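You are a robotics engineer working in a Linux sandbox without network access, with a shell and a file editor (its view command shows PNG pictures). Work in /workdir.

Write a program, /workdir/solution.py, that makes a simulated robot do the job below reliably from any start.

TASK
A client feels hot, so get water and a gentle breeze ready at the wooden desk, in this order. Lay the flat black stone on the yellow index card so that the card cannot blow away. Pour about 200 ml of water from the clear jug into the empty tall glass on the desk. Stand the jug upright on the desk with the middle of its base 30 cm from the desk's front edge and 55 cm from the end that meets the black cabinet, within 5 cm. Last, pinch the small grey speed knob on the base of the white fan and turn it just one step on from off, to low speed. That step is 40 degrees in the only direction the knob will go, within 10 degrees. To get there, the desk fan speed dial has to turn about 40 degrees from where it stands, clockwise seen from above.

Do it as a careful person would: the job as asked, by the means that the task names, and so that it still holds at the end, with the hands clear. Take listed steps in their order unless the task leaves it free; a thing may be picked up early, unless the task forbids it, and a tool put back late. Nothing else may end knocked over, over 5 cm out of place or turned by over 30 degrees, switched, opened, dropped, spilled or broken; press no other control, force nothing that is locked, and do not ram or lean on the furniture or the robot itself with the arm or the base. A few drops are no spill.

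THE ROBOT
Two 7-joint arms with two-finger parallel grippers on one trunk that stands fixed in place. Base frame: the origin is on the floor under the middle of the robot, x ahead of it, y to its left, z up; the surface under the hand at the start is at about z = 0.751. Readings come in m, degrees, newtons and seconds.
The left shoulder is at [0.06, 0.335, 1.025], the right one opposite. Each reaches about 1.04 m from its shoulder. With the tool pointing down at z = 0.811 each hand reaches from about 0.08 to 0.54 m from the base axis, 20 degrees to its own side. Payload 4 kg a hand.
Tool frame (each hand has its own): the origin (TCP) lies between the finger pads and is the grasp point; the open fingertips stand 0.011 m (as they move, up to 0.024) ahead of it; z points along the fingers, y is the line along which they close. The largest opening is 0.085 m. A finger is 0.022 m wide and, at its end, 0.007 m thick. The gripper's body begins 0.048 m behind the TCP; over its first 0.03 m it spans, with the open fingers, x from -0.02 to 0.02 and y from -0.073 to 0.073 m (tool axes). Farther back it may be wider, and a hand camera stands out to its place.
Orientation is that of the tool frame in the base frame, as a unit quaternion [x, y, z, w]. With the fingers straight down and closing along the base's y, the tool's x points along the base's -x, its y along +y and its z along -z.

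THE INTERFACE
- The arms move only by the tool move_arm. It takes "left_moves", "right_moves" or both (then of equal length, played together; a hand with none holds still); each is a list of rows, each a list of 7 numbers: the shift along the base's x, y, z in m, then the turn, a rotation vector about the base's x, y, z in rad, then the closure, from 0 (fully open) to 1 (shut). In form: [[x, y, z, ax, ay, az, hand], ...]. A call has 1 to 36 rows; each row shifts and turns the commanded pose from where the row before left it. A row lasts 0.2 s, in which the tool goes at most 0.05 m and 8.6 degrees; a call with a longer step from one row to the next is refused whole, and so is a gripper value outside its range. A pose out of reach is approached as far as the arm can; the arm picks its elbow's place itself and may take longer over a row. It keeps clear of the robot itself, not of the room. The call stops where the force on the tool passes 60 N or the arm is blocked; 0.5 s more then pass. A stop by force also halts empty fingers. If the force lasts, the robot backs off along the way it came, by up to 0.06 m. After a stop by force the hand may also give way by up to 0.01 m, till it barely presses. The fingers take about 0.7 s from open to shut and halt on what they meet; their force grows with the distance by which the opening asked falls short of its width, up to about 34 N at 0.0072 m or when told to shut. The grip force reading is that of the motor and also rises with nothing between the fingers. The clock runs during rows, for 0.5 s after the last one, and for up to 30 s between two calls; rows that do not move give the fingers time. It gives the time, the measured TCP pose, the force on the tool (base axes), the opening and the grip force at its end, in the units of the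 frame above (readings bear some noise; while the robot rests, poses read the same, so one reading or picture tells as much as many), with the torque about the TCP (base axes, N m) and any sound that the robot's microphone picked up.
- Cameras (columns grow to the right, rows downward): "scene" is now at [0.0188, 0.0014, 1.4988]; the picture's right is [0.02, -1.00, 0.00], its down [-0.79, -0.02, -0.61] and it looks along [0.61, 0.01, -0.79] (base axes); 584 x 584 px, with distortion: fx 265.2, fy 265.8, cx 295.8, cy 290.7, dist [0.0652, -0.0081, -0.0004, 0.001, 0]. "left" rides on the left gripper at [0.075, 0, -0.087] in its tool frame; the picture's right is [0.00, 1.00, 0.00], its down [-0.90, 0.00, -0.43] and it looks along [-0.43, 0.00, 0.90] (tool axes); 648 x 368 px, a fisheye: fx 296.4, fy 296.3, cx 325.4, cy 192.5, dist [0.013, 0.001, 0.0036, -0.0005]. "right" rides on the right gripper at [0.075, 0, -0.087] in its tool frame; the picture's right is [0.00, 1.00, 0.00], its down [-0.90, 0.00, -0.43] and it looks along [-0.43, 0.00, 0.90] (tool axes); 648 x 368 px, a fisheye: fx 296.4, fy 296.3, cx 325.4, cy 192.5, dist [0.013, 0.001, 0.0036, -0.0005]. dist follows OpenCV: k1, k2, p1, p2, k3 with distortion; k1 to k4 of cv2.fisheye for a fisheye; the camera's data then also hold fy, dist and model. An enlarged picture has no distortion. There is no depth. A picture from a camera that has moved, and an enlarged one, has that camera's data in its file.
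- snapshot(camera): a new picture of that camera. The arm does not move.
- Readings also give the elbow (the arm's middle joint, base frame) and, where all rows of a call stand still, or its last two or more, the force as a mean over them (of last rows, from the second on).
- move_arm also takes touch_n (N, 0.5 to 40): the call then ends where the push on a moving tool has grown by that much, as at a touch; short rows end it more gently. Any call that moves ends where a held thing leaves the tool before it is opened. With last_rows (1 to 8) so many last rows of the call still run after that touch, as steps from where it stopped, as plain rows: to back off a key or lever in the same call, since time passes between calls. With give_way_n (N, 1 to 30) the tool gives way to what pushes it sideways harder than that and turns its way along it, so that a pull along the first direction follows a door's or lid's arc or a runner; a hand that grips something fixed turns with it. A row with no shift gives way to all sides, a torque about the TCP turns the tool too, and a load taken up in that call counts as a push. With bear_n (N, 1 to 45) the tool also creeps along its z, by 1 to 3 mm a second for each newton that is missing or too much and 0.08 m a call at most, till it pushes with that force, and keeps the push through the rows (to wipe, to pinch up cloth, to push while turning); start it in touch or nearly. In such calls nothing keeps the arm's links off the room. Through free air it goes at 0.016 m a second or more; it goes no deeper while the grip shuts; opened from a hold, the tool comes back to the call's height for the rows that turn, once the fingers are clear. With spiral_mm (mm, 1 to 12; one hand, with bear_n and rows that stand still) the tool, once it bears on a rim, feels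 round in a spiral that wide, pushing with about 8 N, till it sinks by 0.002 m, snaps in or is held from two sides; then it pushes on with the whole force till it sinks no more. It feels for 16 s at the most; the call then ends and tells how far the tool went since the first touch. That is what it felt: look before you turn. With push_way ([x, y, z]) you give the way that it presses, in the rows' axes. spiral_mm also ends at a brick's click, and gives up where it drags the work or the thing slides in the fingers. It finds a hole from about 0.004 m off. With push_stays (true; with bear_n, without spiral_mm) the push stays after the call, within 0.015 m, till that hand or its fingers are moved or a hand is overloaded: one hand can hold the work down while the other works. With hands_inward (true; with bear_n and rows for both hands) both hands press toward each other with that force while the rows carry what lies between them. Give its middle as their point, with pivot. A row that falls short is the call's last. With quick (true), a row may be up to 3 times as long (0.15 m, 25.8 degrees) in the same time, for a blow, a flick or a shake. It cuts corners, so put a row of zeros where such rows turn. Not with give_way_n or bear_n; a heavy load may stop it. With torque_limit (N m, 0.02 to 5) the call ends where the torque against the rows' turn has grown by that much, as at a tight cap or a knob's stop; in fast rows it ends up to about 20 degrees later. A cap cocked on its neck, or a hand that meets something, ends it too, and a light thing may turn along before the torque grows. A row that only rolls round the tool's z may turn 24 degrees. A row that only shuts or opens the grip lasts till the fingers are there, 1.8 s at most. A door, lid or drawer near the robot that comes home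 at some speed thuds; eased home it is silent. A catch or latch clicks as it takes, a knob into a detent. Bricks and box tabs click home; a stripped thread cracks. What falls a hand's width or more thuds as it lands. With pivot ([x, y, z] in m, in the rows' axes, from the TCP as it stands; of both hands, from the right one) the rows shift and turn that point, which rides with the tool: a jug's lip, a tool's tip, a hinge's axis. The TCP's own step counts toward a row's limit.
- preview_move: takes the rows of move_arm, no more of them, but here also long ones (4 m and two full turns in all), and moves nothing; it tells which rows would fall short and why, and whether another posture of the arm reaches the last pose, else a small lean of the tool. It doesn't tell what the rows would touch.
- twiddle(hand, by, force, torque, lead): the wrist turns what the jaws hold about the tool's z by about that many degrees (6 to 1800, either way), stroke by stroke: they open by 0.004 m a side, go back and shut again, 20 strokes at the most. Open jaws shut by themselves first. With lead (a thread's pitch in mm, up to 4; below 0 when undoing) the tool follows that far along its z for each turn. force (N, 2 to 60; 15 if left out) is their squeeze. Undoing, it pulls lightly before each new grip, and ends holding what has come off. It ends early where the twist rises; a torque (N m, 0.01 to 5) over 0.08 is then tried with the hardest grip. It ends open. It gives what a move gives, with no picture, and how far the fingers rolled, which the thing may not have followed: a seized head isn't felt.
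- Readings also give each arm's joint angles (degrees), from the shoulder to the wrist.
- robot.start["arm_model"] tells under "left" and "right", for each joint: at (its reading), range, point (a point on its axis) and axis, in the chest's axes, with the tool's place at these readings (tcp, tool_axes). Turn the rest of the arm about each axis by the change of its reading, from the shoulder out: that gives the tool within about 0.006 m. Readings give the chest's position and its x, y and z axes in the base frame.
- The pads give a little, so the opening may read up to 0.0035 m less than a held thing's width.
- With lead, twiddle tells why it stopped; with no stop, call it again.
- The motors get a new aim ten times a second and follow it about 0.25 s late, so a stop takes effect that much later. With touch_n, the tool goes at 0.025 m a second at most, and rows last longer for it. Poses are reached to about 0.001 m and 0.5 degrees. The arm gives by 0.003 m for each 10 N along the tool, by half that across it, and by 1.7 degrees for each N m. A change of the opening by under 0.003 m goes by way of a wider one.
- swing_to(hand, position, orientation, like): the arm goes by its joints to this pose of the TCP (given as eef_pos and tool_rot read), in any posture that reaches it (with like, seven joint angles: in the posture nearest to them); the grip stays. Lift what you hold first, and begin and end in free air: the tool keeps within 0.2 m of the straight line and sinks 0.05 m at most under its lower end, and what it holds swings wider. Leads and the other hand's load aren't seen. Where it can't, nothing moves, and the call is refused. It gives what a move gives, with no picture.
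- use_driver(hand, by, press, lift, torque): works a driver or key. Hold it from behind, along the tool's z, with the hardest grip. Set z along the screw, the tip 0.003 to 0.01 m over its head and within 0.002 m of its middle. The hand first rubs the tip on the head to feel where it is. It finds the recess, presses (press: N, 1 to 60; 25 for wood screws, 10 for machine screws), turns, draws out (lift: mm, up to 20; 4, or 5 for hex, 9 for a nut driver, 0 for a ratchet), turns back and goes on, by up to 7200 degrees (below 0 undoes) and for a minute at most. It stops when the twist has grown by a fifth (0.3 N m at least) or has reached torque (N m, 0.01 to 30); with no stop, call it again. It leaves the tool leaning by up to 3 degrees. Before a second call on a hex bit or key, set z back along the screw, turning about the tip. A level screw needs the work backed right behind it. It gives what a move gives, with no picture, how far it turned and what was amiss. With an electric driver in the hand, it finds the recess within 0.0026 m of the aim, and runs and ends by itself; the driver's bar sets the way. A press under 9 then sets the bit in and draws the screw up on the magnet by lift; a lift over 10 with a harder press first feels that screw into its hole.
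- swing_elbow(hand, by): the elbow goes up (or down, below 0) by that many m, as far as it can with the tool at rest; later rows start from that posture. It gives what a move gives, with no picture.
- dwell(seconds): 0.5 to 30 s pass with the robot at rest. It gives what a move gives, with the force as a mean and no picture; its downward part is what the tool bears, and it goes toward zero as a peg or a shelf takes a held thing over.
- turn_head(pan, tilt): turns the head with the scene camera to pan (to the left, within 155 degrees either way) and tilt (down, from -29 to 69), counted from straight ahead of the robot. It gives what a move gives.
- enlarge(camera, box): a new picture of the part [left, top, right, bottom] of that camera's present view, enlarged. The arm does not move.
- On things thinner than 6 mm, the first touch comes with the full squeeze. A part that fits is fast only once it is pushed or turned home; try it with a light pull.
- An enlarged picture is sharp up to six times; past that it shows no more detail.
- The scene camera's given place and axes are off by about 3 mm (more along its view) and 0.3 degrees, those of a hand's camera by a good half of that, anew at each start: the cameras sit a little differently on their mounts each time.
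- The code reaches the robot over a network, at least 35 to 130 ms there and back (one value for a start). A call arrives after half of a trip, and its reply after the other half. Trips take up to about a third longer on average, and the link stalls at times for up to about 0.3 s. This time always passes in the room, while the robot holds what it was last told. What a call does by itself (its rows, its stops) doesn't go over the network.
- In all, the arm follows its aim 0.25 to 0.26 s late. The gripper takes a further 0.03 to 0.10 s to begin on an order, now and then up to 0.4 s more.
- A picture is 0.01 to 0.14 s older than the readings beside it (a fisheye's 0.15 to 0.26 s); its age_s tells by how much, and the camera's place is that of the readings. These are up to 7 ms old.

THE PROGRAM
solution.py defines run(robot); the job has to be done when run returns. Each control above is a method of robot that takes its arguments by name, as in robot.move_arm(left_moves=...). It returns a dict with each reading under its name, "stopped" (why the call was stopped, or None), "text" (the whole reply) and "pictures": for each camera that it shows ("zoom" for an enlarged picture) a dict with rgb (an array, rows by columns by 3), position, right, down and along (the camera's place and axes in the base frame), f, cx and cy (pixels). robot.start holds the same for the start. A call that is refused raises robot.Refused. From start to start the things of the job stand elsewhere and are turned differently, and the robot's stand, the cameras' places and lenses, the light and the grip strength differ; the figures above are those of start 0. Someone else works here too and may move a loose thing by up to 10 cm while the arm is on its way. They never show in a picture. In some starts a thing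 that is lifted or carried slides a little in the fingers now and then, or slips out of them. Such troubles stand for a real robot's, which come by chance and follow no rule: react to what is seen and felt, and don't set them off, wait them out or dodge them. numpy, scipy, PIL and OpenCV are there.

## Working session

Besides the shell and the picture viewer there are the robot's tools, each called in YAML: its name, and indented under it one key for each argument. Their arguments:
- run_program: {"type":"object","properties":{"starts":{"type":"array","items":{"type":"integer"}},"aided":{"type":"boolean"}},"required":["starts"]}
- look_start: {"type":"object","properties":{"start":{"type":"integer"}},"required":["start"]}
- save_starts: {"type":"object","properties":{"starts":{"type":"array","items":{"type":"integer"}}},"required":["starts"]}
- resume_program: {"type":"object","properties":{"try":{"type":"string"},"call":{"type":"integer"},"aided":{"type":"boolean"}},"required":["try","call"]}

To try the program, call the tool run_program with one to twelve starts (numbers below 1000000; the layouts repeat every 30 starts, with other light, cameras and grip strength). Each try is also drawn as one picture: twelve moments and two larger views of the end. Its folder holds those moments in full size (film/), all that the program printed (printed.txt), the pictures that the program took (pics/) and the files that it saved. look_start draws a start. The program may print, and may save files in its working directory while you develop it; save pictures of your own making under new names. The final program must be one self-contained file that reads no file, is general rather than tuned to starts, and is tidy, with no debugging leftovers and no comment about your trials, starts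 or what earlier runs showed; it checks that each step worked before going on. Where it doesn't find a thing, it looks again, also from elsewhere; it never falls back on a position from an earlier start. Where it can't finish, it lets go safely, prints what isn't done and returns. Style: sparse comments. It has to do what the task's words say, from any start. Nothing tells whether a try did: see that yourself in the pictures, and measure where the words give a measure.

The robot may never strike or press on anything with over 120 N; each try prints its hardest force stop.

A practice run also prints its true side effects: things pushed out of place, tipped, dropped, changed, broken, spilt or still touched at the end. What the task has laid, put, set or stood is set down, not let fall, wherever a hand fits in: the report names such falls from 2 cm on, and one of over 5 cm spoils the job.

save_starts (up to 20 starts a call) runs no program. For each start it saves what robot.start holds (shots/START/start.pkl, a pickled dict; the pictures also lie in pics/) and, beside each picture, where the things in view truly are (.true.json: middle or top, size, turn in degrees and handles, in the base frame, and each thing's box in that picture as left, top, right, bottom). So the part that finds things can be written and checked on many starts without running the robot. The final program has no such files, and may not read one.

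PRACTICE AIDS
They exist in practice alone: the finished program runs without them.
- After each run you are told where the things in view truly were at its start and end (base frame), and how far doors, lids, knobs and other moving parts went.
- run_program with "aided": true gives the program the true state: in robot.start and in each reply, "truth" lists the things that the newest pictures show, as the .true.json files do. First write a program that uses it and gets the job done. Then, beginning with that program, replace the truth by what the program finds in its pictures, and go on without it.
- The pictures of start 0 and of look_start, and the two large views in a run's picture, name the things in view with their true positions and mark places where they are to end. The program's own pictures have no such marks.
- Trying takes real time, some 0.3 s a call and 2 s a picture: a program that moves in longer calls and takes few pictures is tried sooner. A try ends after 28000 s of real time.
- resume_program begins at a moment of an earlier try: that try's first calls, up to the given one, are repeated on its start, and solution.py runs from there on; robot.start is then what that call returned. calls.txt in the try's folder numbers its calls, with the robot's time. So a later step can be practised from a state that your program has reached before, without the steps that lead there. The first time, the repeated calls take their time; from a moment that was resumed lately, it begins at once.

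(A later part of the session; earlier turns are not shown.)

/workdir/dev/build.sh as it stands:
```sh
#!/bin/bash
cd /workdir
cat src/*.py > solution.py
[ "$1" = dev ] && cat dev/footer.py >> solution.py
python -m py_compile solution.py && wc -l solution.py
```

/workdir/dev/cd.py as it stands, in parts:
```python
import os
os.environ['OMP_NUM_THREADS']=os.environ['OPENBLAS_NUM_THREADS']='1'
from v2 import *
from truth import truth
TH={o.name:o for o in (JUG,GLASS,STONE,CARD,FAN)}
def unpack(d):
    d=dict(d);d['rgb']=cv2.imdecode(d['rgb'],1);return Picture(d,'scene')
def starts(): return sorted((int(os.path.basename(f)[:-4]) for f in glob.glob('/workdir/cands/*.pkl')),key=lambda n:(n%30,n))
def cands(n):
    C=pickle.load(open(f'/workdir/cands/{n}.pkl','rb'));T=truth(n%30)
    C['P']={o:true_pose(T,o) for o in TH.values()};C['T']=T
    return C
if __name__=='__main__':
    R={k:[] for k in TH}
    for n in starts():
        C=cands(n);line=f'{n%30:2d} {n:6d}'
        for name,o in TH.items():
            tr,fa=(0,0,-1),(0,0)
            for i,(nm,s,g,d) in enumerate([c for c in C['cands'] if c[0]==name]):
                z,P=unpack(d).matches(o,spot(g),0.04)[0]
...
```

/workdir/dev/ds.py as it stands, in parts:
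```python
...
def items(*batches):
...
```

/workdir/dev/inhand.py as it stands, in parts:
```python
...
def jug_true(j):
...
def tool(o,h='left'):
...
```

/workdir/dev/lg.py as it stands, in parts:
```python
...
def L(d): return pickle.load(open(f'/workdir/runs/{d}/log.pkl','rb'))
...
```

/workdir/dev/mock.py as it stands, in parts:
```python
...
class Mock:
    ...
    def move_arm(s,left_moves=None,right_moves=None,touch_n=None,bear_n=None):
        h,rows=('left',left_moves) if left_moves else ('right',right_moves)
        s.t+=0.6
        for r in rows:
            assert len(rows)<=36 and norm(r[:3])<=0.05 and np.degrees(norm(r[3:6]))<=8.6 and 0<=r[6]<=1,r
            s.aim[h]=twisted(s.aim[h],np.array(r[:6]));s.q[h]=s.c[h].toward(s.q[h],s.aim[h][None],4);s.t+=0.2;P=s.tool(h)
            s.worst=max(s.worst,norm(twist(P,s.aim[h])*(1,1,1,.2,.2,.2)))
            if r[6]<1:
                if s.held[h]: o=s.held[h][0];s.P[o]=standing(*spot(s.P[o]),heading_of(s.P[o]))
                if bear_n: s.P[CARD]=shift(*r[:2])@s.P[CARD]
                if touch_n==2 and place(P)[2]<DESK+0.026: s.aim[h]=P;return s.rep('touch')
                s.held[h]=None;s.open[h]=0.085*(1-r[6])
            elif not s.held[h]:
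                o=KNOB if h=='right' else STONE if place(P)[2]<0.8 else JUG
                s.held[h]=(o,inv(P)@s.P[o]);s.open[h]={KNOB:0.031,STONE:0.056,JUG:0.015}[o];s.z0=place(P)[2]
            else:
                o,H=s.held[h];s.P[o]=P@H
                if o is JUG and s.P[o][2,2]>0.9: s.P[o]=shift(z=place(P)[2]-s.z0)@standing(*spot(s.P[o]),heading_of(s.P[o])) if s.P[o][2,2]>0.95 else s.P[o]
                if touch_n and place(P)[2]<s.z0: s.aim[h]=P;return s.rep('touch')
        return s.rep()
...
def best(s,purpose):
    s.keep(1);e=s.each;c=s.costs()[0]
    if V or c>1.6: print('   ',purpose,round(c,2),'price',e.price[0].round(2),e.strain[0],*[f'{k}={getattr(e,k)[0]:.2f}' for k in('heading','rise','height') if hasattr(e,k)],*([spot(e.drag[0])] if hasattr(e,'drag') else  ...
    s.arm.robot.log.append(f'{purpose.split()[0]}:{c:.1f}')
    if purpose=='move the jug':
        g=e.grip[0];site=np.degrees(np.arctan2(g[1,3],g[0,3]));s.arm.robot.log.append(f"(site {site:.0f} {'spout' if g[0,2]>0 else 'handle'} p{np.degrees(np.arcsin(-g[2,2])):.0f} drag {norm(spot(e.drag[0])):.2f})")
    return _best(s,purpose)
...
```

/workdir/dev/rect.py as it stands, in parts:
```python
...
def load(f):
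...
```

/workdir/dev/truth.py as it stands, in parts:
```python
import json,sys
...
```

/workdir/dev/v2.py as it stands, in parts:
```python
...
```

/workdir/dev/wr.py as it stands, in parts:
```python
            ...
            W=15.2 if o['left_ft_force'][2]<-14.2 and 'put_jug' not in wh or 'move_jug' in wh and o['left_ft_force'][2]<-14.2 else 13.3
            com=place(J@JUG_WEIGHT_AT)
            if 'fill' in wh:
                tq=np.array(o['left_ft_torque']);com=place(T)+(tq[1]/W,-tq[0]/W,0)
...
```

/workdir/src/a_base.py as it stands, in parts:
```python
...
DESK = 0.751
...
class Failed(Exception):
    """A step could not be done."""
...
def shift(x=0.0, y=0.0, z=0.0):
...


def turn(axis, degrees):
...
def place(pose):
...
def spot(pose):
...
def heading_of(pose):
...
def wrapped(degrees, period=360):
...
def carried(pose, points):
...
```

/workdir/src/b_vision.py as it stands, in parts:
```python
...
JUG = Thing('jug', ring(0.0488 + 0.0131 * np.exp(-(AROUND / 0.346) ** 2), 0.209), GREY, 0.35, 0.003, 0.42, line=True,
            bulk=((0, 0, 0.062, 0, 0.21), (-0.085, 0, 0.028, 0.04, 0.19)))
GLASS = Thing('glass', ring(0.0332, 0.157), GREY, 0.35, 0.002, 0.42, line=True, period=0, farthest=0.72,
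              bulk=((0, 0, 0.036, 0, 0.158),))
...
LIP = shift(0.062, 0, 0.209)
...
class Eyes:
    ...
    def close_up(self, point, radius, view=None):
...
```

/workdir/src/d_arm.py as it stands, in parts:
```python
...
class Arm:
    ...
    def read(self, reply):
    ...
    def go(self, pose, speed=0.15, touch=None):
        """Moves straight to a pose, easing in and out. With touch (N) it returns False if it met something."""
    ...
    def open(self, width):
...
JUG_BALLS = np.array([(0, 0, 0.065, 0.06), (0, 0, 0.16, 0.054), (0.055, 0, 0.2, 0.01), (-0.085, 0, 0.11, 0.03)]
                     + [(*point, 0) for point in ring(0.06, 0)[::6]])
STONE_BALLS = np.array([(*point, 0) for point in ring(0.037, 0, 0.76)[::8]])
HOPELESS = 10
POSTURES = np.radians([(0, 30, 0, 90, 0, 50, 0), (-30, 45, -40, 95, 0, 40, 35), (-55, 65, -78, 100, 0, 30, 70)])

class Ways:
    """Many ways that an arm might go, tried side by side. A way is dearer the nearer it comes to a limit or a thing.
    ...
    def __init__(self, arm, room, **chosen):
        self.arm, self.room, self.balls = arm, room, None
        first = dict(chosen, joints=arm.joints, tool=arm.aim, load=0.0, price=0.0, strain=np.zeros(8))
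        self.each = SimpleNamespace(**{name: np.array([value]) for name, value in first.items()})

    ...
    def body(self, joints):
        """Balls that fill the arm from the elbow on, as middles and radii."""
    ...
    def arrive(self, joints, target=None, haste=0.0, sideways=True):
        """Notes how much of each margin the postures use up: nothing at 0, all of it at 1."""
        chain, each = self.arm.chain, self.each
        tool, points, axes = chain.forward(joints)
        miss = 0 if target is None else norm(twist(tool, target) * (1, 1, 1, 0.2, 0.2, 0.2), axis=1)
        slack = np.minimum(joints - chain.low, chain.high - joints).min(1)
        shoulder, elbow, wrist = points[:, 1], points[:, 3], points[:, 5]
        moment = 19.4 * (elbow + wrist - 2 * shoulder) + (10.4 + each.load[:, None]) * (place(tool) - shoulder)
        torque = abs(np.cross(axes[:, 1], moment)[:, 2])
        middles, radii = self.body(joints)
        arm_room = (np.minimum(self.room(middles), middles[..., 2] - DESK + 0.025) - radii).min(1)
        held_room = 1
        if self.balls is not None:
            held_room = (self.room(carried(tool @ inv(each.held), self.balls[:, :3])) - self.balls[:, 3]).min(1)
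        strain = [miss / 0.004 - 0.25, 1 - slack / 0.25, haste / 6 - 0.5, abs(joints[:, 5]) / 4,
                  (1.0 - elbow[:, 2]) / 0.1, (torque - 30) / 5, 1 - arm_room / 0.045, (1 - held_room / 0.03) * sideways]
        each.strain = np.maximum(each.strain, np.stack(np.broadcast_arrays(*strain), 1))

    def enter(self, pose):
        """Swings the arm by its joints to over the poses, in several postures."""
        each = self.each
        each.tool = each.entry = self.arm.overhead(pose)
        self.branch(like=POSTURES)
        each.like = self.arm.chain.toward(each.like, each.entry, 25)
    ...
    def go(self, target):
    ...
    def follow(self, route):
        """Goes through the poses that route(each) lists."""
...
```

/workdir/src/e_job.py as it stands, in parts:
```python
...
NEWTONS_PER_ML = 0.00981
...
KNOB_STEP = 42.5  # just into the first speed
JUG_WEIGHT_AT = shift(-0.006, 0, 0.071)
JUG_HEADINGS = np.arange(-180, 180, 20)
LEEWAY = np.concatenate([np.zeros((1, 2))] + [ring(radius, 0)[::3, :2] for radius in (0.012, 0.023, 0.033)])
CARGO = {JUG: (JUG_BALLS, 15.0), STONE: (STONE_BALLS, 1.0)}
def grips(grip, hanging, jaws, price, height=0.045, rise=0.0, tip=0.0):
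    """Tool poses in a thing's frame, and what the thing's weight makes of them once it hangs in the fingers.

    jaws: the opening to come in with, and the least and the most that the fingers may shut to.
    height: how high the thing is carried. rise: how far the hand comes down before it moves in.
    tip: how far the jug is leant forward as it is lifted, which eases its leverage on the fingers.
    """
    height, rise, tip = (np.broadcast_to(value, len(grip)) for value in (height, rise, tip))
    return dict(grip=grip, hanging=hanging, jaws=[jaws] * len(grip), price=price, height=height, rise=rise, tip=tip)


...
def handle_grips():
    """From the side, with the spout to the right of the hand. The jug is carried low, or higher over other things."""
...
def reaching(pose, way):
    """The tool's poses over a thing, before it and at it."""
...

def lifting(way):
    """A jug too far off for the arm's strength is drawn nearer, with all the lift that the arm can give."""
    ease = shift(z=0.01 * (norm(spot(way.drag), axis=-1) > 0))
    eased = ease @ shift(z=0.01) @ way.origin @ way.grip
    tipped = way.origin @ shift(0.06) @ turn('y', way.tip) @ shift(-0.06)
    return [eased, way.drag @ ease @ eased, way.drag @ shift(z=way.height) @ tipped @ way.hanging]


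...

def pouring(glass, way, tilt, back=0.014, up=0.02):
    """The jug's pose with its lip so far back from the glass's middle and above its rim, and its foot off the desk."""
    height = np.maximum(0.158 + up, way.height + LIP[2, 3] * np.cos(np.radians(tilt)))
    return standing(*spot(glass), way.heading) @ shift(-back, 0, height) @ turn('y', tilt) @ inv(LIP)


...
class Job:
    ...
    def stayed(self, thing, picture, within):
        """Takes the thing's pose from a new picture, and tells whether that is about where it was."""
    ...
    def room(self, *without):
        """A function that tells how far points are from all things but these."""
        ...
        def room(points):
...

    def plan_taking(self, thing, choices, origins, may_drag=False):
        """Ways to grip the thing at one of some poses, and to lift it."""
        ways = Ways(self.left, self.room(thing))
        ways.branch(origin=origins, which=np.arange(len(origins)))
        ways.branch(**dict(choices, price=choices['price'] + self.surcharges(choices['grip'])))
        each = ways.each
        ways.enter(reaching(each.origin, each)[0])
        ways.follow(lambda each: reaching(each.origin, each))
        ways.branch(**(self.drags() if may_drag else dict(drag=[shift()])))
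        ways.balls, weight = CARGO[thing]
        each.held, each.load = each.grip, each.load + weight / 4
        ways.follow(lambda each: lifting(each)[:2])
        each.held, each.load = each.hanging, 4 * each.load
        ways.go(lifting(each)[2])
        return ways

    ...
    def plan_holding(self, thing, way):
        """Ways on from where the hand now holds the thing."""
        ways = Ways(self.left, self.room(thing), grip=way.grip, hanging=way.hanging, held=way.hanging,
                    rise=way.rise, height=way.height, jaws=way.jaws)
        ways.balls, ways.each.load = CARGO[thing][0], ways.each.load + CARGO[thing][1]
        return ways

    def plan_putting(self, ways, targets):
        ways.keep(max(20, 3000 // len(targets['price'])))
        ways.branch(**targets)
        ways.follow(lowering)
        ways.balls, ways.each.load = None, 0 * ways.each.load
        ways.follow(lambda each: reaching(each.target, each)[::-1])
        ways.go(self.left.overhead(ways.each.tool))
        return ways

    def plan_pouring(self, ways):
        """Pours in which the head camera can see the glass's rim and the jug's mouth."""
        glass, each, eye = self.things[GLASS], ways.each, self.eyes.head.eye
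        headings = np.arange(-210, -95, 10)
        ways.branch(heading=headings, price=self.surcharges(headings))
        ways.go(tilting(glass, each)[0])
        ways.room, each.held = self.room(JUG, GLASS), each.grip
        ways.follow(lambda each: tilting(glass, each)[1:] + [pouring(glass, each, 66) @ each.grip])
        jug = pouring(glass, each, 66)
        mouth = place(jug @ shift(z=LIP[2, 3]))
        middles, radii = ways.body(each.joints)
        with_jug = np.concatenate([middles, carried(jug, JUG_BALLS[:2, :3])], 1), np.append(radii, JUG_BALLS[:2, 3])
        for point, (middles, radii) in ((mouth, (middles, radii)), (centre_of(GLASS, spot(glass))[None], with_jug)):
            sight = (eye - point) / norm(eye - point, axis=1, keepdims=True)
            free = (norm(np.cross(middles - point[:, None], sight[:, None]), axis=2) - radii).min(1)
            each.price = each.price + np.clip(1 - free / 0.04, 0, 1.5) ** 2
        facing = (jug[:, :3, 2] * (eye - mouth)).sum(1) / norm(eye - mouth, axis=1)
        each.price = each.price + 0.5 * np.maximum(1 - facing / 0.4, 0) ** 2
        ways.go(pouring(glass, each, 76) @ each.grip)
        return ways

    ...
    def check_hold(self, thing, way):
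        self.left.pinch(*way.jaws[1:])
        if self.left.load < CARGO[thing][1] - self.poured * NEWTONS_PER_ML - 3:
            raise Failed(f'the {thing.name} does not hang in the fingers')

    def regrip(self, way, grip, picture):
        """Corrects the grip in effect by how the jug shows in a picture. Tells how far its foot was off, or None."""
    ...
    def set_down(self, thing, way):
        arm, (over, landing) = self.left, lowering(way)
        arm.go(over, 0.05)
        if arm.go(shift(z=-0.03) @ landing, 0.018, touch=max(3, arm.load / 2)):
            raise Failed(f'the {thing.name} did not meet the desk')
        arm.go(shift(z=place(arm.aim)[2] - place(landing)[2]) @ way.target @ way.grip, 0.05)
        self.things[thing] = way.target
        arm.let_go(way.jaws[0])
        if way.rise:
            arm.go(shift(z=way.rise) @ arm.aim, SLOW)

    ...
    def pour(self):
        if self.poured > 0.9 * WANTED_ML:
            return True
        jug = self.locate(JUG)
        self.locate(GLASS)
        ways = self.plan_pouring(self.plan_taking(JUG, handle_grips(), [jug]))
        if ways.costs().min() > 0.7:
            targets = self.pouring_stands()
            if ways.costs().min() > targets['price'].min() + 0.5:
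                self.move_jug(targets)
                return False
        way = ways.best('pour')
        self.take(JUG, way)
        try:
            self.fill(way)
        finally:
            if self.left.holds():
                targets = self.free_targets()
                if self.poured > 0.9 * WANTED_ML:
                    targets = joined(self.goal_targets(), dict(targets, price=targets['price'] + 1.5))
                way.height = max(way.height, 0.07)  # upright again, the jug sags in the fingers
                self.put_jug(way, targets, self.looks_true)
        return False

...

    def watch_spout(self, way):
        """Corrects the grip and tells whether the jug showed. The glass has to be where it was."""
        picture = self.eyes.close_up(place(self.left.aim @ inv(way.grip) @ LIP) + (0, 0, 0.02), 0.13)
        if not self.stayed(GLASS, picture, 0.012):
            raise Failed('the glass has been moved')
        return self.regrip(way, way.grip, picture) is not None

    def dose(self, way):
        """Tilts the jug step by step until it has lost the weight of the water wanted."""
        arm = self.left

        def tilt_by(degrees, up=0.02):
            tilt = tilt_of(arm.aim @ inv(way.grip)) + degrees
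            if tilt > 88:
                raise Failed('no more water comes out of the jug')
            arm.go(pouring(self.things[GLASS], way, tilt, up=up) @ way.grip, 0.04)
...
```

```bash
cd /workdir/dev; sed -e "s/            if 'fill' in wh:/            W=15/" -e "/tq=np.array/d" wr.py > wr2.py; python wr2.py 011 012 013 014 015 021 | tail -14
cd ..; python - <<'E'
p='src/d_arm.py';s=open(p).read()
old=s[s.index("        shoulder, elbow, wrist = points"):s.index("        each.strain = np.maximum")]
new='''        middles, radii = self.body(joints)
        arm_room = (np.minimum(self.room(middles), middles[..., 2] - DESK + 0.025) - radii).min(1)
        held, held_room = tool, 1
        if self.balls is not None:
            held = tool @ inv(each.held)
            held_room = (self.room(carried(held, self.balls[:, :3])) - self.balls[:, 3]).min(1)
        shoulder, elbow, wrist = points[:, 1], points[:, 3], points[:, 5]
        on_shoulder = 19.4 * (elbow + wrist - 2 * shoulder) + (10.4 + each.load[:, None]) * (place(tool) - shoulder)
        on_wrist = 10.4 * (place(tool) - wrist) + each.load[:, None] * (place(held @ WEIGHT_AT) - wrist)
        torques = abs(np.cross(axes[:, [1, 4, 5]], np.stack([on_shoulder, on_wrist, on_wrist], 1))[..., 2])
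        strain = [miss / 0.004 - 0.25, 1 - slack / 0.25, haste / 6 - 0.5, abs(joints[:, 5]) / 4,
                  (1.0 - elbow[:, 2]) / 0.1, (torques[:, 0] - 30) / 5, (torques[:, 1:].max(1) - 7) / 0.75,
                  1 - arm_room / 0.045, (1 - held_room / 0.03) * sideways]
'''
s=s.replace(old,new).replace("strain=np.zeros(8)","strain=np.zeros(9)")
s=s.replace("HOPELESS = 10\n","WEIGHT_AT = shift(-0.006, 0, 0.071)  # in the jug\nHOPELESS = 10\n")
open(p,'w').write(s)
p='src/e_job.py';s=open(p).read()
s=s.replace("JUG_WEIGHT_AT = shift(-0.006, 0, 0.071)\n","").replace("JUG_WEIGHT_AT","WEIGHT_AT")
s=s.replace("tip: how far the jug is leant forward as it is lifted, which eases","tip: how far the jug is leant forward while it is carried, which eases")
old=s[s.index("def lifting(way):"):s.index("def pouring(")]
new='''def leant(pose, degrees):
    """The pose tipped forward over the edge of the jug's foot."""
    return pose @ shift(0.06) @ turn('y', degrees) @ shift(-0.06)


def lifting(way):
    """A jug too far off for the arm's strength is drawn nearer, with all the lift that the arm can give."""
    ease = shift(z=0.01 * (norm(spot(way.drag), axis=-1) > 0))
    eased = ease @ shift(z=0.01) @ way.origin @ way.grip
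    return [eased, way.drag @ ease @ eased, way.drag @ shift(z=way.height) @ leant(way.origin, way.tip) @ way.hanging]


def lowering(way):
    """The tool's poses that bring a thing over its place, let it touch down, and right it."""
    landing = leant(way.target, way.tip) @ way.hanging
    return [shift(z=way.height) @ landing, landing, leant(way.target, way.tip / 2) @ way.grip, way.target @ way.grip]


'''
s=s.replace(old,new)
s=s.replace("rise=way.rise, height=way.height, jaws=way.jaws)","rise=way.rise, height=way.height, tip=way.tip, jaws=way.jaws)")
s=s.replace("""        ways.follow(lowering)
        ways.balls, ways.each.load = None, 0 * ways.each.load
        ways.follow(lambda each: reaching(each.target, each)[::-1])
""","""        ways.follow(lambda each: lowering(each)[:2])
        ways.balls, ways.each.load = None, 0 * ways.each.load
        ways.follow(lambda each: reaching(each.target, each)[::-1])
""")
s=s.replace("""        arm, (over, landing) = self.left, lowering(way)
""","""        arm, (over, landing, *righting) = self.left, lowering(way)
""")
s=s.replace("""touch=max(3, arm.load / 2)):
            raise Failed(f'the {thing.name} did not meet the desk')
        arm.go(shift(z=place(arm.aim)[2] - place(landing)[2]) @ way.target @ way.grip, 0.05)
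""","""touch=3 if way.tip else max(3, arm.load / 2)):
            raise Failed(f'the {thing.name} did not meet the desk')
        felt = shift(z=place(arm.aim)[2] - place(landing)[2])
        for pose in righting:
            arm.go(felt @ pose, 0.05)
""")
s=s.replace("                way.height = max(way.height, 0.07)  # upright again, the jug sags in the fingers\n","")
old=s[s.index("    def watch_spout"):s.index("    def dose")]
new='''    def watch_spout(self, way):
        """Corrects the grip and tells whether the jug showed. The glass has to be where it was."""
        if norm(place(self.left.aim) - place(self.left.pose)) > 0.015:
            self.failed.append(way.heading)
            raise Failed('the wrist gives way under the jug')
        picture = self.eyes.close_up(place(self.left.aim @ inv(way.grip) @ LIP) + (0, 0, 0.02), 0.13)
        if not self.stayed(GLASS, picture, 0.012):
            raise Failed('the glass has been moved')
        return self.regrip(way, way.grip, picture) is not None

'''
s=s.replace(old,new)
open(p,'w').write(s)
E
sed -i 's/JUG_WEIGHT_AT/WEIGHT_AT/' dev/*.py; bash dev/build.sh; awk 'length>120 {print FILENAME": "FNR": "length}' src/*.py
```

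```text
q6 6.5 60 lag deg med/90/max [0.2 0.4 0.6] mm [1. 3. 5.]
q6 6.75 54 lag deg med/90/max [0.2 0.3 0.5] mm [1. 3. 7.]
q6 7.0 54 lag deg med/90/max [0.1 0.3 0.5] mm [2. 3. 5.]
q6 7.25 95 lag deg med/90/max [0.2 0.4 0.7] mm [1. 2. 5.]
q6 7.5 148 lag deg med/90/max [0.2 0.4 4.2] mm [ 2.  2. 19.]
q6 7.75 29 lag deg med/90/max [0.2 3.7 5.1] mm [ 1. 18. 29.]
q6 8.0 4 lag deg med/90/max [0.1 0.2 0.2] mm [1. 1. 1.]
('012_start31', 62, 'take') [ 0.8  5.1 35.1  0.9 -0.9] True
('021_start135856', 181, 'fill') [ 1.1  7.9 28.9 -0.3 -5.1] False
('012_start48', 139, 'dose') [ 0.6  7.8 21.2 -0.2 -4.9] False
('015_start1188', 63, 'take') [ 2.6  4.8 20.5 -0.5 -0.2] True
('012_start62', 86, 'take') [ 3.2  2.8 17.9 -1.  -1.5] True
('015_start628235', 60, 'take') [ 3.1  2.3 14.  -0.2 -1.2] True
('011_start48', 147, 'fill') [ 0.6  7.7 11.9  0.2 -1.7] False
1207 solution.py
```

```bash
cd /workdir/dev; sed -i "s/            W=15$/            W=15 if o['left_ft_force'][2]<-14.3 and not ('put_jug' in wh and 'move_jug' not in wh) else 13/" wr2.py; python wr2.py 011 012 013 014 015 021 > /dev/null; python - <<'E'
import pickle,numpy as np,collections
R=pickle.load(open('wr.pkl','rb'))
by=collections.defaultdict(list)
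for r in R:
    if r[4]>7.2: by[r[0]].append(f'{r[2][0]}{r[4]:.2f}/{abs(r[7]):.1f}')
for k,v in by.items():
    if max(float(x[1:5]) for x in v)>7.55: print(k,*v[:14])
print(len(by))
E
```

```text
Traceback (most recent call last):
  File "<stdin>", line 5, in <module>
IndexError: string index out of range
```

```bash
cd /workdir/dev; python - <<'E'
import pickle,numpy as np,collections
R=pickle.load(open('wr.pkl','rb'))
by=collections.defaultdict(list)
for r in R:
    if r[4]>7.2: by[r[0]].append(f'{(r[2]+"?")[0]}{r[4]:.2f}/{abs(r[7]):.1f}')
for k,v in by.items():
    if max(float(x[1:5]) for x in v)>7.6: print(k,*v[:12])
print(len(by))
E
```

```text
011_start48 f7.44/0.3 f7.38/0.3 f7.68/0.2 f7.70/1.7 d7.56/0.4 d7.30/0.1 d7.50/0.3 d7.54/0.1 d7.36/0.1 d7.49/0.4 c7.31/0.0
011_start62 f7.41/0.2 d7.32/0.1 d7.46/0.1 d7.56/0.1 d7.56/0.0 d7.72/0.1
011_start76 f7.29/0.7 f7.25/0.4 f7.49/0.0 f7.59/0.1 d7.67/0.3 d7.72/0.3 d7.65/0.3 d7.71/0.2 d7.67/0.1
012_start48 f7.33/0.2 f7.63/0.6 f7.72/1.0 d7.75/0.5 d7.75/0.7 d7.74/2.3 d7.74/4.2 d7.82/4.9 d7.96/2.6
012_start76 f7.44/0.2 f7.67/0.3 d7.65/0.3 d7.65/0.3 d7.64/0.2 d7.71/0.4
013_start104 f7.36/0.4 f7.53/0.4 f7.67/0.4 d7.66/0.7 d7.70/0.3 d7.65/0.5 d7.65/0.4
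013_start106 f7.28/0.7 f7.47/0.2 f7.66/0.1 d7.56/0.1 d7.61/0.1 d7.61/0.0 d7.63/0.2 d7.68/0.1 d7.73/0.1
013_start108 f7.27/0.2 f7.37/0.0 f7.56/0.3 f7.68/0.4 d7.70/0.1 d7.72/0.1 d7.69/0.2 d7.71/0.3 d7.77/0.3 d7.21/0.1 ?7.40/0.1
014_start308686 f7.37/0.3 f7.56/0.2 d7.57/0.3 d7.54/0.3 d7.60/0.3 d7.54/0.2 d7.63/0.1 d7.70/0.4 d7.72/0.2 d7.56/0.2
015_start1188 f7.30/0.2 f7.28/0.2 f7.49/0.2 d7.62/0.4 d7.70/0.2 d7.64/0.3 d7.64/0.5 d7.74/0.2
021_start135856 f7.45/0.0 f7.71/0.6 d7.63/3.1 d7.72/1.7 d7.78/3.4 d7.80/5.1 f7.26/0.0 f7.87/5.1 f7.84/2.4 f7.47/0.0 ?7.48/0.0
19
```

```bash
cd /workdir; python - <<'E'
p='src/d_arm.py';s=open(p).read()
s=s.replace("(torques[:, 1:].max(1) - 7) / 0.75","(torques[:, 1:].max(1) - 6.9) / 0.75")
open(p,'w').write(s)
p='src/e_job.py';s=open(p).read()
s=s.replace("""    def plan_taking(self""","""    def weight(self, thing):
        return CARGO[thing][1] - self.poured * NEWTONS_PER_ML

    def plan_taking(self""")
s=s.replace("""        ways.balls, weight = CARGO[thing]
        each.held, each.load = each.grip, each.load + weight / 4
""","""        ways.balls, each.held, each.load = CARGO[thing][0], each.grip, each.load + self.weight(thing) / 4
""")
s=s.replace("ways.each.load + CARGO[thing][1]","ways.each.load + self.weight(thing)")
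s=s.replace("self.left.load < CARGO[thing][1] - self.poured * NEWTONS_PER_ML - 3","self.left.load < self.weight(thing) - 3")
s=s.replace("""        ways.go(pouring(glass, each, 76) @ each.grip)
""","""        each.load = each.load - 1.5  # most of the water wanted has run out by now
        ways.go(pouring(glass, each, 76) @ each.grip)
""")
open(p,'w').write(s)
p='dev/mock.py';s=open(p).read()
s=s.replace("s.arm.robot.log.append(f'{purpose.split()[0]}:{c:.1f}')","s.arm.robot.log.append(f'{purpose.split()[0]}:{c:.1f}'+(f'[w{6.9+0.75*e.strain[0,6]:.1f}]' if e.strain[0,6]>0.3 else '')+(f'[h{e.heading[0]} p{np.degrees(np.arcsin(-e.grip[0][2,2])):.0f}]' if purpose=='pour' and not hasattr(e,'drag') else ''))")
s=s.replace("if V or c>1.6","if V or c>2.6")
open(p,'w').write(s)
E
bash dev/build.sh; cd dev; (python mock.py 0 1 2 3 4 5 6 7 8 9 > o0.txt 2>&1 &  python mock.py 10 11 12 13 14 15 16 17 18 19 > o1.txt 2>&1; wait); cat o0.txt o1.txt | grep -v -e '^Poured' -e '^All done' | sed -e 's/ stone\[.*//' -e 's/ worst.*sim/ sim/' | paste -sd' ' | sed -E 's/ ([0-9]+)    /\n\1 /g'
```

```text
1210 solution.py
0 Trouble: the jug did not meet the desk.    lay:0.6 set:0.2 move:1.5 (site -105 spout p60 drag 0.17) set:0.6 pour:0.4 pour:0.2[h-200 p20] set:0.1 reach:0.2 | ml 193 goal 0.036 card 0.224 stone 0.277 [-0. -0.] sim 435 cpu 21 1 Trouble: the jug did not meet the desk.    lay:0.3 set:0.2 move:2.3 (site 105 spout p45 drag 0.19) set:0.7 pour:0.6 pour:0.4[h-180 p20] set:0.1 reach:0.2 | ml 193 goal 0.040 card 0.105 stone 0.168 [-0. -0.] sim 427 cpu 18 2 Trouble: the jug did not meet the desk.    lay:0.3 set:0.2 move:1.4 (site 105 spout p60 drag 0.13) set:0.7 pour:0.2 pour:0.1[h-190 p20] set:0.1 reach:0.2 | ml 193 goal 0.033 card 0.212 stone 0.276 [-0.  0.] sim 431 cpu 22 3 Trouble: the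 jug did not meet the desk.    slide:0.2 lay:0.3 set:0.2 move:0.8 (site -80 handle p60 drag 0.00) set:0.6 pour:0.4 pour:0.3[h-150 p20] set:0.2 reach:0.2 | ml 193 goal 0.031 card 0.006 stone 0.093 [16.  0.] sim 456 cpu 18 4 Trouble: the jug did not meet the desk.    lay:0.4 set:0.2 move:2.2 (site 105 handle p45 drag 0.19) set:1.3 pour:0.9 pour:0.4[h-150 p20] set:0.3 move:0.3 (site 80 handle p60 drag 0.00) set:0.1 reach:0.2 | ml 193 goal 0.035 card 0.064 stone 0.109 [16.  0.] sim 489 cpu 29 5 Trouble: the jug did not meet the desk.    lay:0.3 set:0.2 move:1.0 (site 80 handle p60 drag 0.10) set:0.5 pour:0.3 pour:0.2[h-150 p20] set:0.1 reach:0.2 | ml 193 goal 0.042 card 0.237 stone 0.281 [ 0. -0.] sim 420 cpu 18 6 Trouble: the jug did not meet the desk.    slide:0.2 lay:0.3 set:0.2 move:2.2 (site 55 handle p45 drag 0.26) set:0.4 pour:0.2 pour:0.1[h-170 p20] set:0.1 move:0.3 (site -80 handle p60 drag 0.00) set:0.1 reach:0.2 | ml 193 goal 0.014 card 0.061 stone 0.121 [ 8. -0.] sim 520 cpu 25 7 Trouble: the jug did not meet the desk.    lay:0.3 set:0.2 move:1.3 (site 105 handle p60 drag 0.00) set:1.1 pour:0.9 pour:0.3[h-160 p20] set:0.2 reach:0.2 | ml 193 goal 0.042 card 0.149 stone 0.187 [0. 0.] sim 427 cpu 27 8 Trouble: the jug did not meet the desk.    lay:0.4 set:0.3 move:1.3 (site -80 spout p60 drag 0.13) set:0.5 pour:0.3 pour:0.2[h-200 p20] set:0.1 reach:0.2 | ml 193 goal 0.040 card 0.139 stone 0.179 [-0. -0.] sim 427 cpu 17 9 Trouble: the jug did not meet the desk.    lay:0.3 set:0.2 move:0.7 (site 55 handle p45 drag 0.00) set:0.3 pour:0.2 pour:0.1[h-190 p20] set:0.1 reach:0.2 | ml 193 goal 0.040 card 0.211 stone 0.251 [-0.  0.] sim 413 cpu 18 10 Trouble: the jug did not meet the desk.    lay:0.3 set:0.2 move:0.9 (site -80 handle p60 drag 0.06) set:0.5 pour:0.3 pour:0.2[h-160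 p20] set:0.1 reach:0.2 | ml 193 goal 0.034 card 0.178 stone 0.252 [ 0. -0.] sim 415 cpu 21 11 Trouble: the jug did not meet the desk.    lay:0.3 set:0.2 move:2.5 (site 80 handle p45 drag 0.28) set:0.5 pour:0.2 pour:0.1[h-160 p20] set:0.1 reach:0.2 | ml 193 goal 0.045 card 0.101 stone 0.167 [-0.  0.] sim 420 cpu 18 12 Trouble: the jug did not meet the desk.    lay:0.3 set:0.2 move:1.6 (site -105 spout p80 drag 0.00) set:1.5 pour:1.1 pour:0.6[h-150 p20] set:0.4 reach:0.2 | ml 193 goal 0.042 card 0.212 stone 0.251 [0. 0.] sim 433 cpu 32 13 Trouble: the jug did not meet the desk.    slide:0.2 lay:0.3 set:0.2 move:1.2 (site 130 handle p60 drag 0.00) set:0.6 pour:0.3 pour:0.1[h-190 p20] set:0.1 move:0.3 (site 80 handle p60 drag 0.00) set:0.1 reach:0.2 | ml 193 goal 0.029 card 0.072 stone 0.122 [ 8. -0.] sim 521 cpu 21 14 Trouble: the jug did not meet the desk.    lay:0.3 set:0.2 move:2.1 (site -55 spout p45 drag 0.25) set:0.8 pour:0.5 pour:0.5[h-140 p20] set:0.1 reach:0.2 | ml 193 goal 0.034 card 0.100 stone 0.159 [-0.  0.] sim 422 cpu 19 15 Trouble: the jug did not meet the desk.    lay:0.5 set:0.2 move:0.9 (site -80 handle p60 drag 0.00) set:0.7 pour:0.5 pour:0.4[h-140 p20] set:0.1 reach:0.2 | ml 193 goal 0.036 card 0.199 stone 0.265 [ 0. -0.] sim 419 cpu 19 16 Trouble: the jug did not meet the desk.    lay:0.4 set:0.2 move:1.8 (site 80 spout p45 drag 0.16) set:0.8 pour:0.4 pour:0.3[h-160 p20] set:0.1 reach:0.2 | ml 193 goal 0.031 card 0.191 stone 0.246 [-0.  0.] sim 432 cpu 20 17 Trouble: the jug did not meet the desk.    slide:0.2 lay:0.3 set:0.2 move:1.4 (site 105 handle p45 drag 0.13) set:0.6 pour:0.3 pour:0.2[h-160 p20] set:0.3 move:0.3 (site 105 handle p60 drag 0.00) set:0.1 reach:0.2 | ml 193 goal 0.012 card 0.017 stone 0.104 [24.  0.] sim 521 cpu 22
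18  move the jug 2.65 price 2.24 [0.   0.   0.   0.42 0.   0.36 0.   0.24 0.23] rise=0.00 height=0.04 [-0.09  0.08] [0.64 0.29] -40 q [-66.  52. -87.  84.  24.  54.  41.] Trouble: the jug did not meet the desk.    lay:0.3 set:0.2 move:2.6 (site 80 spout p45 drag 0.12) set:1.2 pour:0.8 pour:0.5[h-140 p20] set:0.1 move:0.3 (site 80 handle p60 drag 0.00) set:0.1 reach:0.3 | ml 193 goal 0.031 card 0.071 stone 0.142 [-0.  0.] sim 483 cpu 33 19 Trouble: the jug did not meet the desk.    lay:0.3 set:0.2 move:1.0 (site -55 handle p60 drag 0.12) set:0.5 pour:0.3 pour:0.1[h-180 p20] set:0.1 move:0.3 (site 105 handle p60 drag 0.00) set:0.1 reach:0.2 | ml 193 goal 0.018 card 0.060 stone 0.098 [-0. -0.] sim 473 cpu 21
```

```bash
cd /workdir/dev; python - <<'E'
p='mock.py';s=open(p).read()
s=s.replace("if touch_n and place(P)[2]<s.z0:","if touch_n and place(P)[2]<s.z0+(0.054 if touch_n==3 and o is JUG else 0):")
s=s.replace("""if purpose=='pour' and not hasattr(e,'drag') else '')""","""if purpose=='pour' and not hasattr(e,'drag') else '')+(str(np.degrees(e.joints[0]).round()) if purpose=='pour' and V else '')""")
open(p,'w').write(s)
E
V=1 python mock.py 16 | cut -c1-220; python - <<'E'
from mock import *
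from lg import L
log=L('021_start135856');m=Mock(16);arm=Arm(m,'left')
for c in (156,158,160,161,170,176):
    o=log[c-1][2];q=np.radians([o['left_joint angles']])
    w=Ways(arm,lambda p:np.ones(p.shape[:-1]),held=handle_grips()['grip'][0]);w.balls=JUG_BALLS;w.each.load=w.each.load+15
    w.arrive(q);print(c,np.degrees(q).round(),w.each.strain.round(2))
E
```

```text
16 stone[0.24 0.11]-5 card[0.66 0.19]105 jug[0.86 0.04]8 glass[ 0.28 -0.21]-94
    lay the stone on the card 0.39 price 0.1 [ 0.    0.31  0.    0.44  0.    0.    0.    0.   -0.  ] rise=0.00 height=0.04 [0. 0.] [0.66 0.19] 65 q [-11.  34. -48.  64.  24.  92.  84.]
    set the stone down 0.21 price 0.05 [ 0.    0.08  0.    0.39  0.    0.    0.    0.   -0.  ] rise=0.00 height=0.04 [0.66 0.19] 105 q [ -7.  31. -37.  65.  18.  90.  48.]
    move the jug 1.8 price 1.59 [ 0.    0.    0.    0.41  0.    0.2   0.    0.   -0.  ] rise=0.00 height=0.04 [-0.16  0.  ] [ 0.6  -0.01] -80 q [-24.  59. -83.  64.  23.  69.  54.]
    set the jug down 0.84 price 0.54 [ 0.    0.    0.    0.3   0.    0.46  0.    0.   -0.  ] rise=0.00 height=0.04 [ 0.6  -0.01] -80 q [-24.  58. -82.  64.  23.  68.  55.]
    pour 0.42 price 0.12 [0.   0.07 0.   0.45 0.   0.   0.3  0.   0.02] heading=-160.00 rise=0.10 height=0.04 [0. 0.] q [ 33.  32. -36. 131. -16. -66.  93.]
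    pour 0.31 price 0.08 [0.   0.04 0.   0.38 0.   0.   0.29 0.   0.02] heading=-160.00 rise=0.10 height=0.04 q [ 33.  32. -36. 131. -16. -66.  93.]
Poured about 193 ml.
    set the jug down 0.07 price 0.05 [ 0.    0.    0.    0.16  0.    0.    0.    0.   -0.  ] rise=0.10 height=0.04 [0.51 0.05] -160 q [-57.  70. -94.  99.  16.  36.  50.]
    reach the fan's knob 0.22 price 0.06 [ 0.   0.   0.   0.4  0.   0.   0.   0.  -0. ] heading=0.00 rise=0.00 q [ -1.  54. -43. 110. -62. -71.  44.]
All done.
   lay:0.4 set:0.2 move:1.8 (site 80 spout p45 drag 0.16) set:0.8 pour:0.4[ 33.  32. -36. 131. -16. -66.  93.] pour:0.3[h-160 p20][ 33.  32. -36. 131. -16. -66.  93.] set:0.1 reach:0.2 | ml 193 goal 0.010 card 0.151 ston
156 [[ 51.  46. -13.  94. -92. -78.  46.]] [[0.   0.   0.   0.34 0.   0.   0.   0.   0.  ]]
158 [[  1.  42. -41. 114.  40. -30.   7.]] [[0.   0.   0.   0.13 0.   0.   0.57 0.   0.  ]]
160 [[ 27.  29. -19. 124.  13. -45.  45.]] [[0.   0.   0.   0.19 0.   0.   0.75 0.   0.  ]]
161 [[ 36.  28. -15. 128.   4. -49.  57.]] [[0.   0.   0.   0.21 0.   0.   0.72 0.   0.  ]]
170 [[ 46.  29. -12. 131. -10. -57.  68.]] [[0.   0.02 0.   0.25 0.   0.   0.81 0.   0.  ]]
176 [[ 50.  30. -11. 132. -14. -60.  72.]] [[0.   0.09 0.   0.26 0.   0.   0.88 0.   0.  ]]
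```

```bash
cd /workdir/dev; cat > hd.py <<'E'
from inhand import *
import os,re
R=[]
for d in sorted(os.listdir('/workdir/runs')):
    if d[:3] not in sys.argv[1:] or not os.path.exists(f'/workdir/runs/{d}/log.pkl'): continue
    log=L(d);see=[]
    for l in open(f'/workdir/runs/{d}/debug.txt'):
        m=re.match(r'\[(\d+)\]   see jug (\w+) ([\d.]+) \[\s*(\S+)\s+([-\d.e]+)\s*\] (\S+)',l)
        if m: see.append((int(m[1]),m[2],*map(float,m.groups()[2:])))
    for i,(n,k,o,w,dt,wh) in enumerate(log):
        if n=='move_arm' and wh[2:4]==['pinch','take'] and 'lay_stone' not in wh:
            j={t['name']:t for t in log[i-1][2]['truth']}.get('water jug')
            if j is None: continue
            J,c=jug_true(j);h=heading_of(J);prev=[s for s in see if s[0]<=i]
            hand=[s for s in prev if s[1]=='left'][-1];head=[s for s in prev if s[1]=='scene'][-1]
            e=lambda s:[s[2],*(1000*(np.array(s[3:5])-spot(J))@J[:2,:2]),wrapped(s[5]-h)]
            R.append(('move_jug' in wh,h,*e(head),*e(hand),*(1000*place(inv(J)@tool(o)))))
R=np.array(R,float)
for rim in (0,1):
    S=R[R[:,0]==rim];print('rim' if rim else 'handle',len(S))
    for name,c in zip('head_score hx hy hhead hand_score x y heading tcpx tcpy tcpz'.split(),range(2,13)): print(f'  {name:10s}',np.percentile(S[:,c],[0,10,50,90,100]).round(2))
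S=R[R[:,0]==0];print(S[np.argsort(S[:,11])][np.r_[0:8,-3:0],1:].round(1))
E
python hd.py 012 013 014 015 021
```

```text
Traceback (most recent call last):
  File "/workdir/dev/hd.py", line 7, in <module>
    for l in open(f'/workdir/runs/{d}/debug.txt'):
             ~~~~^^^^^^^^^^^^^^^^^^^^^^^^^^^^^^^^
FileNotFoundError: [Errno 2] No such file or directory: '/workdir/runs/012_start31/debug.txt'
```

```bash
cd /workdir; ls; ls runs | tail -20; wc -l src/*.py; cat dev/hd.py
```

```text
__pycache__
cands
dev
pics
runs
shots
solution.py
src
src_v1
src_v2
src_v3
src_v4
src_v5
src_v6
start0
surveys
019_start72511
019_start801572
019_start910203
020_start135856
020_start175753
020_start286037
020_start286665
020_start293344
020_start314441
020_start351829
020_start434898
020_start604782
020_start614894
020_start850362
020_start981582
021_start135856
021_start286665
021_start340152
021_start604782
022_start135856
   85 src/a_base.py
  199 src/b_vision.py
   68 src/c_desk.py
  267 src/d_arm.py
  591 src/e_job.py
 1210 total
from inhand import *
import os,re
R=[]
for d in sorted(os.listdir('/workdir/runs')):
    if d[:3] not in sys.argv[1:] or not os.path.exists(f'/workdir/runs/{d}/log.pkl'): continue
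    log=L(d);see=[]
    for l in open(f'/workdir/runs/{d}/debug.txt'):
        m=re.match(r'\[(\d+)\]   see jug (\w+) ([\d.]+) \[\s*(\S+)\s+([-\d.e]+)\s*\] (\S+)',l)
        if m: see.append((int(m[1]),m[2],*map(float,m.groups()[2:])))
    for i,(n,k,o,w,dt,wh) in enumerate(log):
        if n=='move_arm' and wh[2:4]==['pinch','take'] and 'lay_stone' not in wh:
            j={t['name']:t for t in log[i-1][2]['truth']}.get('water jug')
            if j is None: continue
            J,c=jug_true(j);h=heading_of(J);prev=[s for s in see if s[0]<=i]
            hand=[s for s in prev if s[1]=='left'][-1];head=[s for s in prev if s[1]=='scene'][-1]
            e=lambda s:[s[2],*(1000*(np.array(s[3:5])-spot(J))@J[:2,:2]),wrapped(s[5]-h)]
            R.append(('move_jug' in wh,h,*e(head),*e(hand),*(1000*place(inv(J)@tool(o)))))
R=np.array(R,float)
for rim in (0,1):
    S=R[R[:,0]==rim];print('rim' if rim else 'handle',len(S))
    for name,c in zip('head_score hx hy hhead hand_score x y heading tcpx tcpy tcpz'.split(),range(2,13)): print(f'  {name:10s}',np.percentile(S[:,c],[0,10,50,90,100]).round(2))
S=R[R[:,0]==0];print(S[np.argsort(S[:,11])][np.r_[0:8,-3:0],1:].round(1))
```

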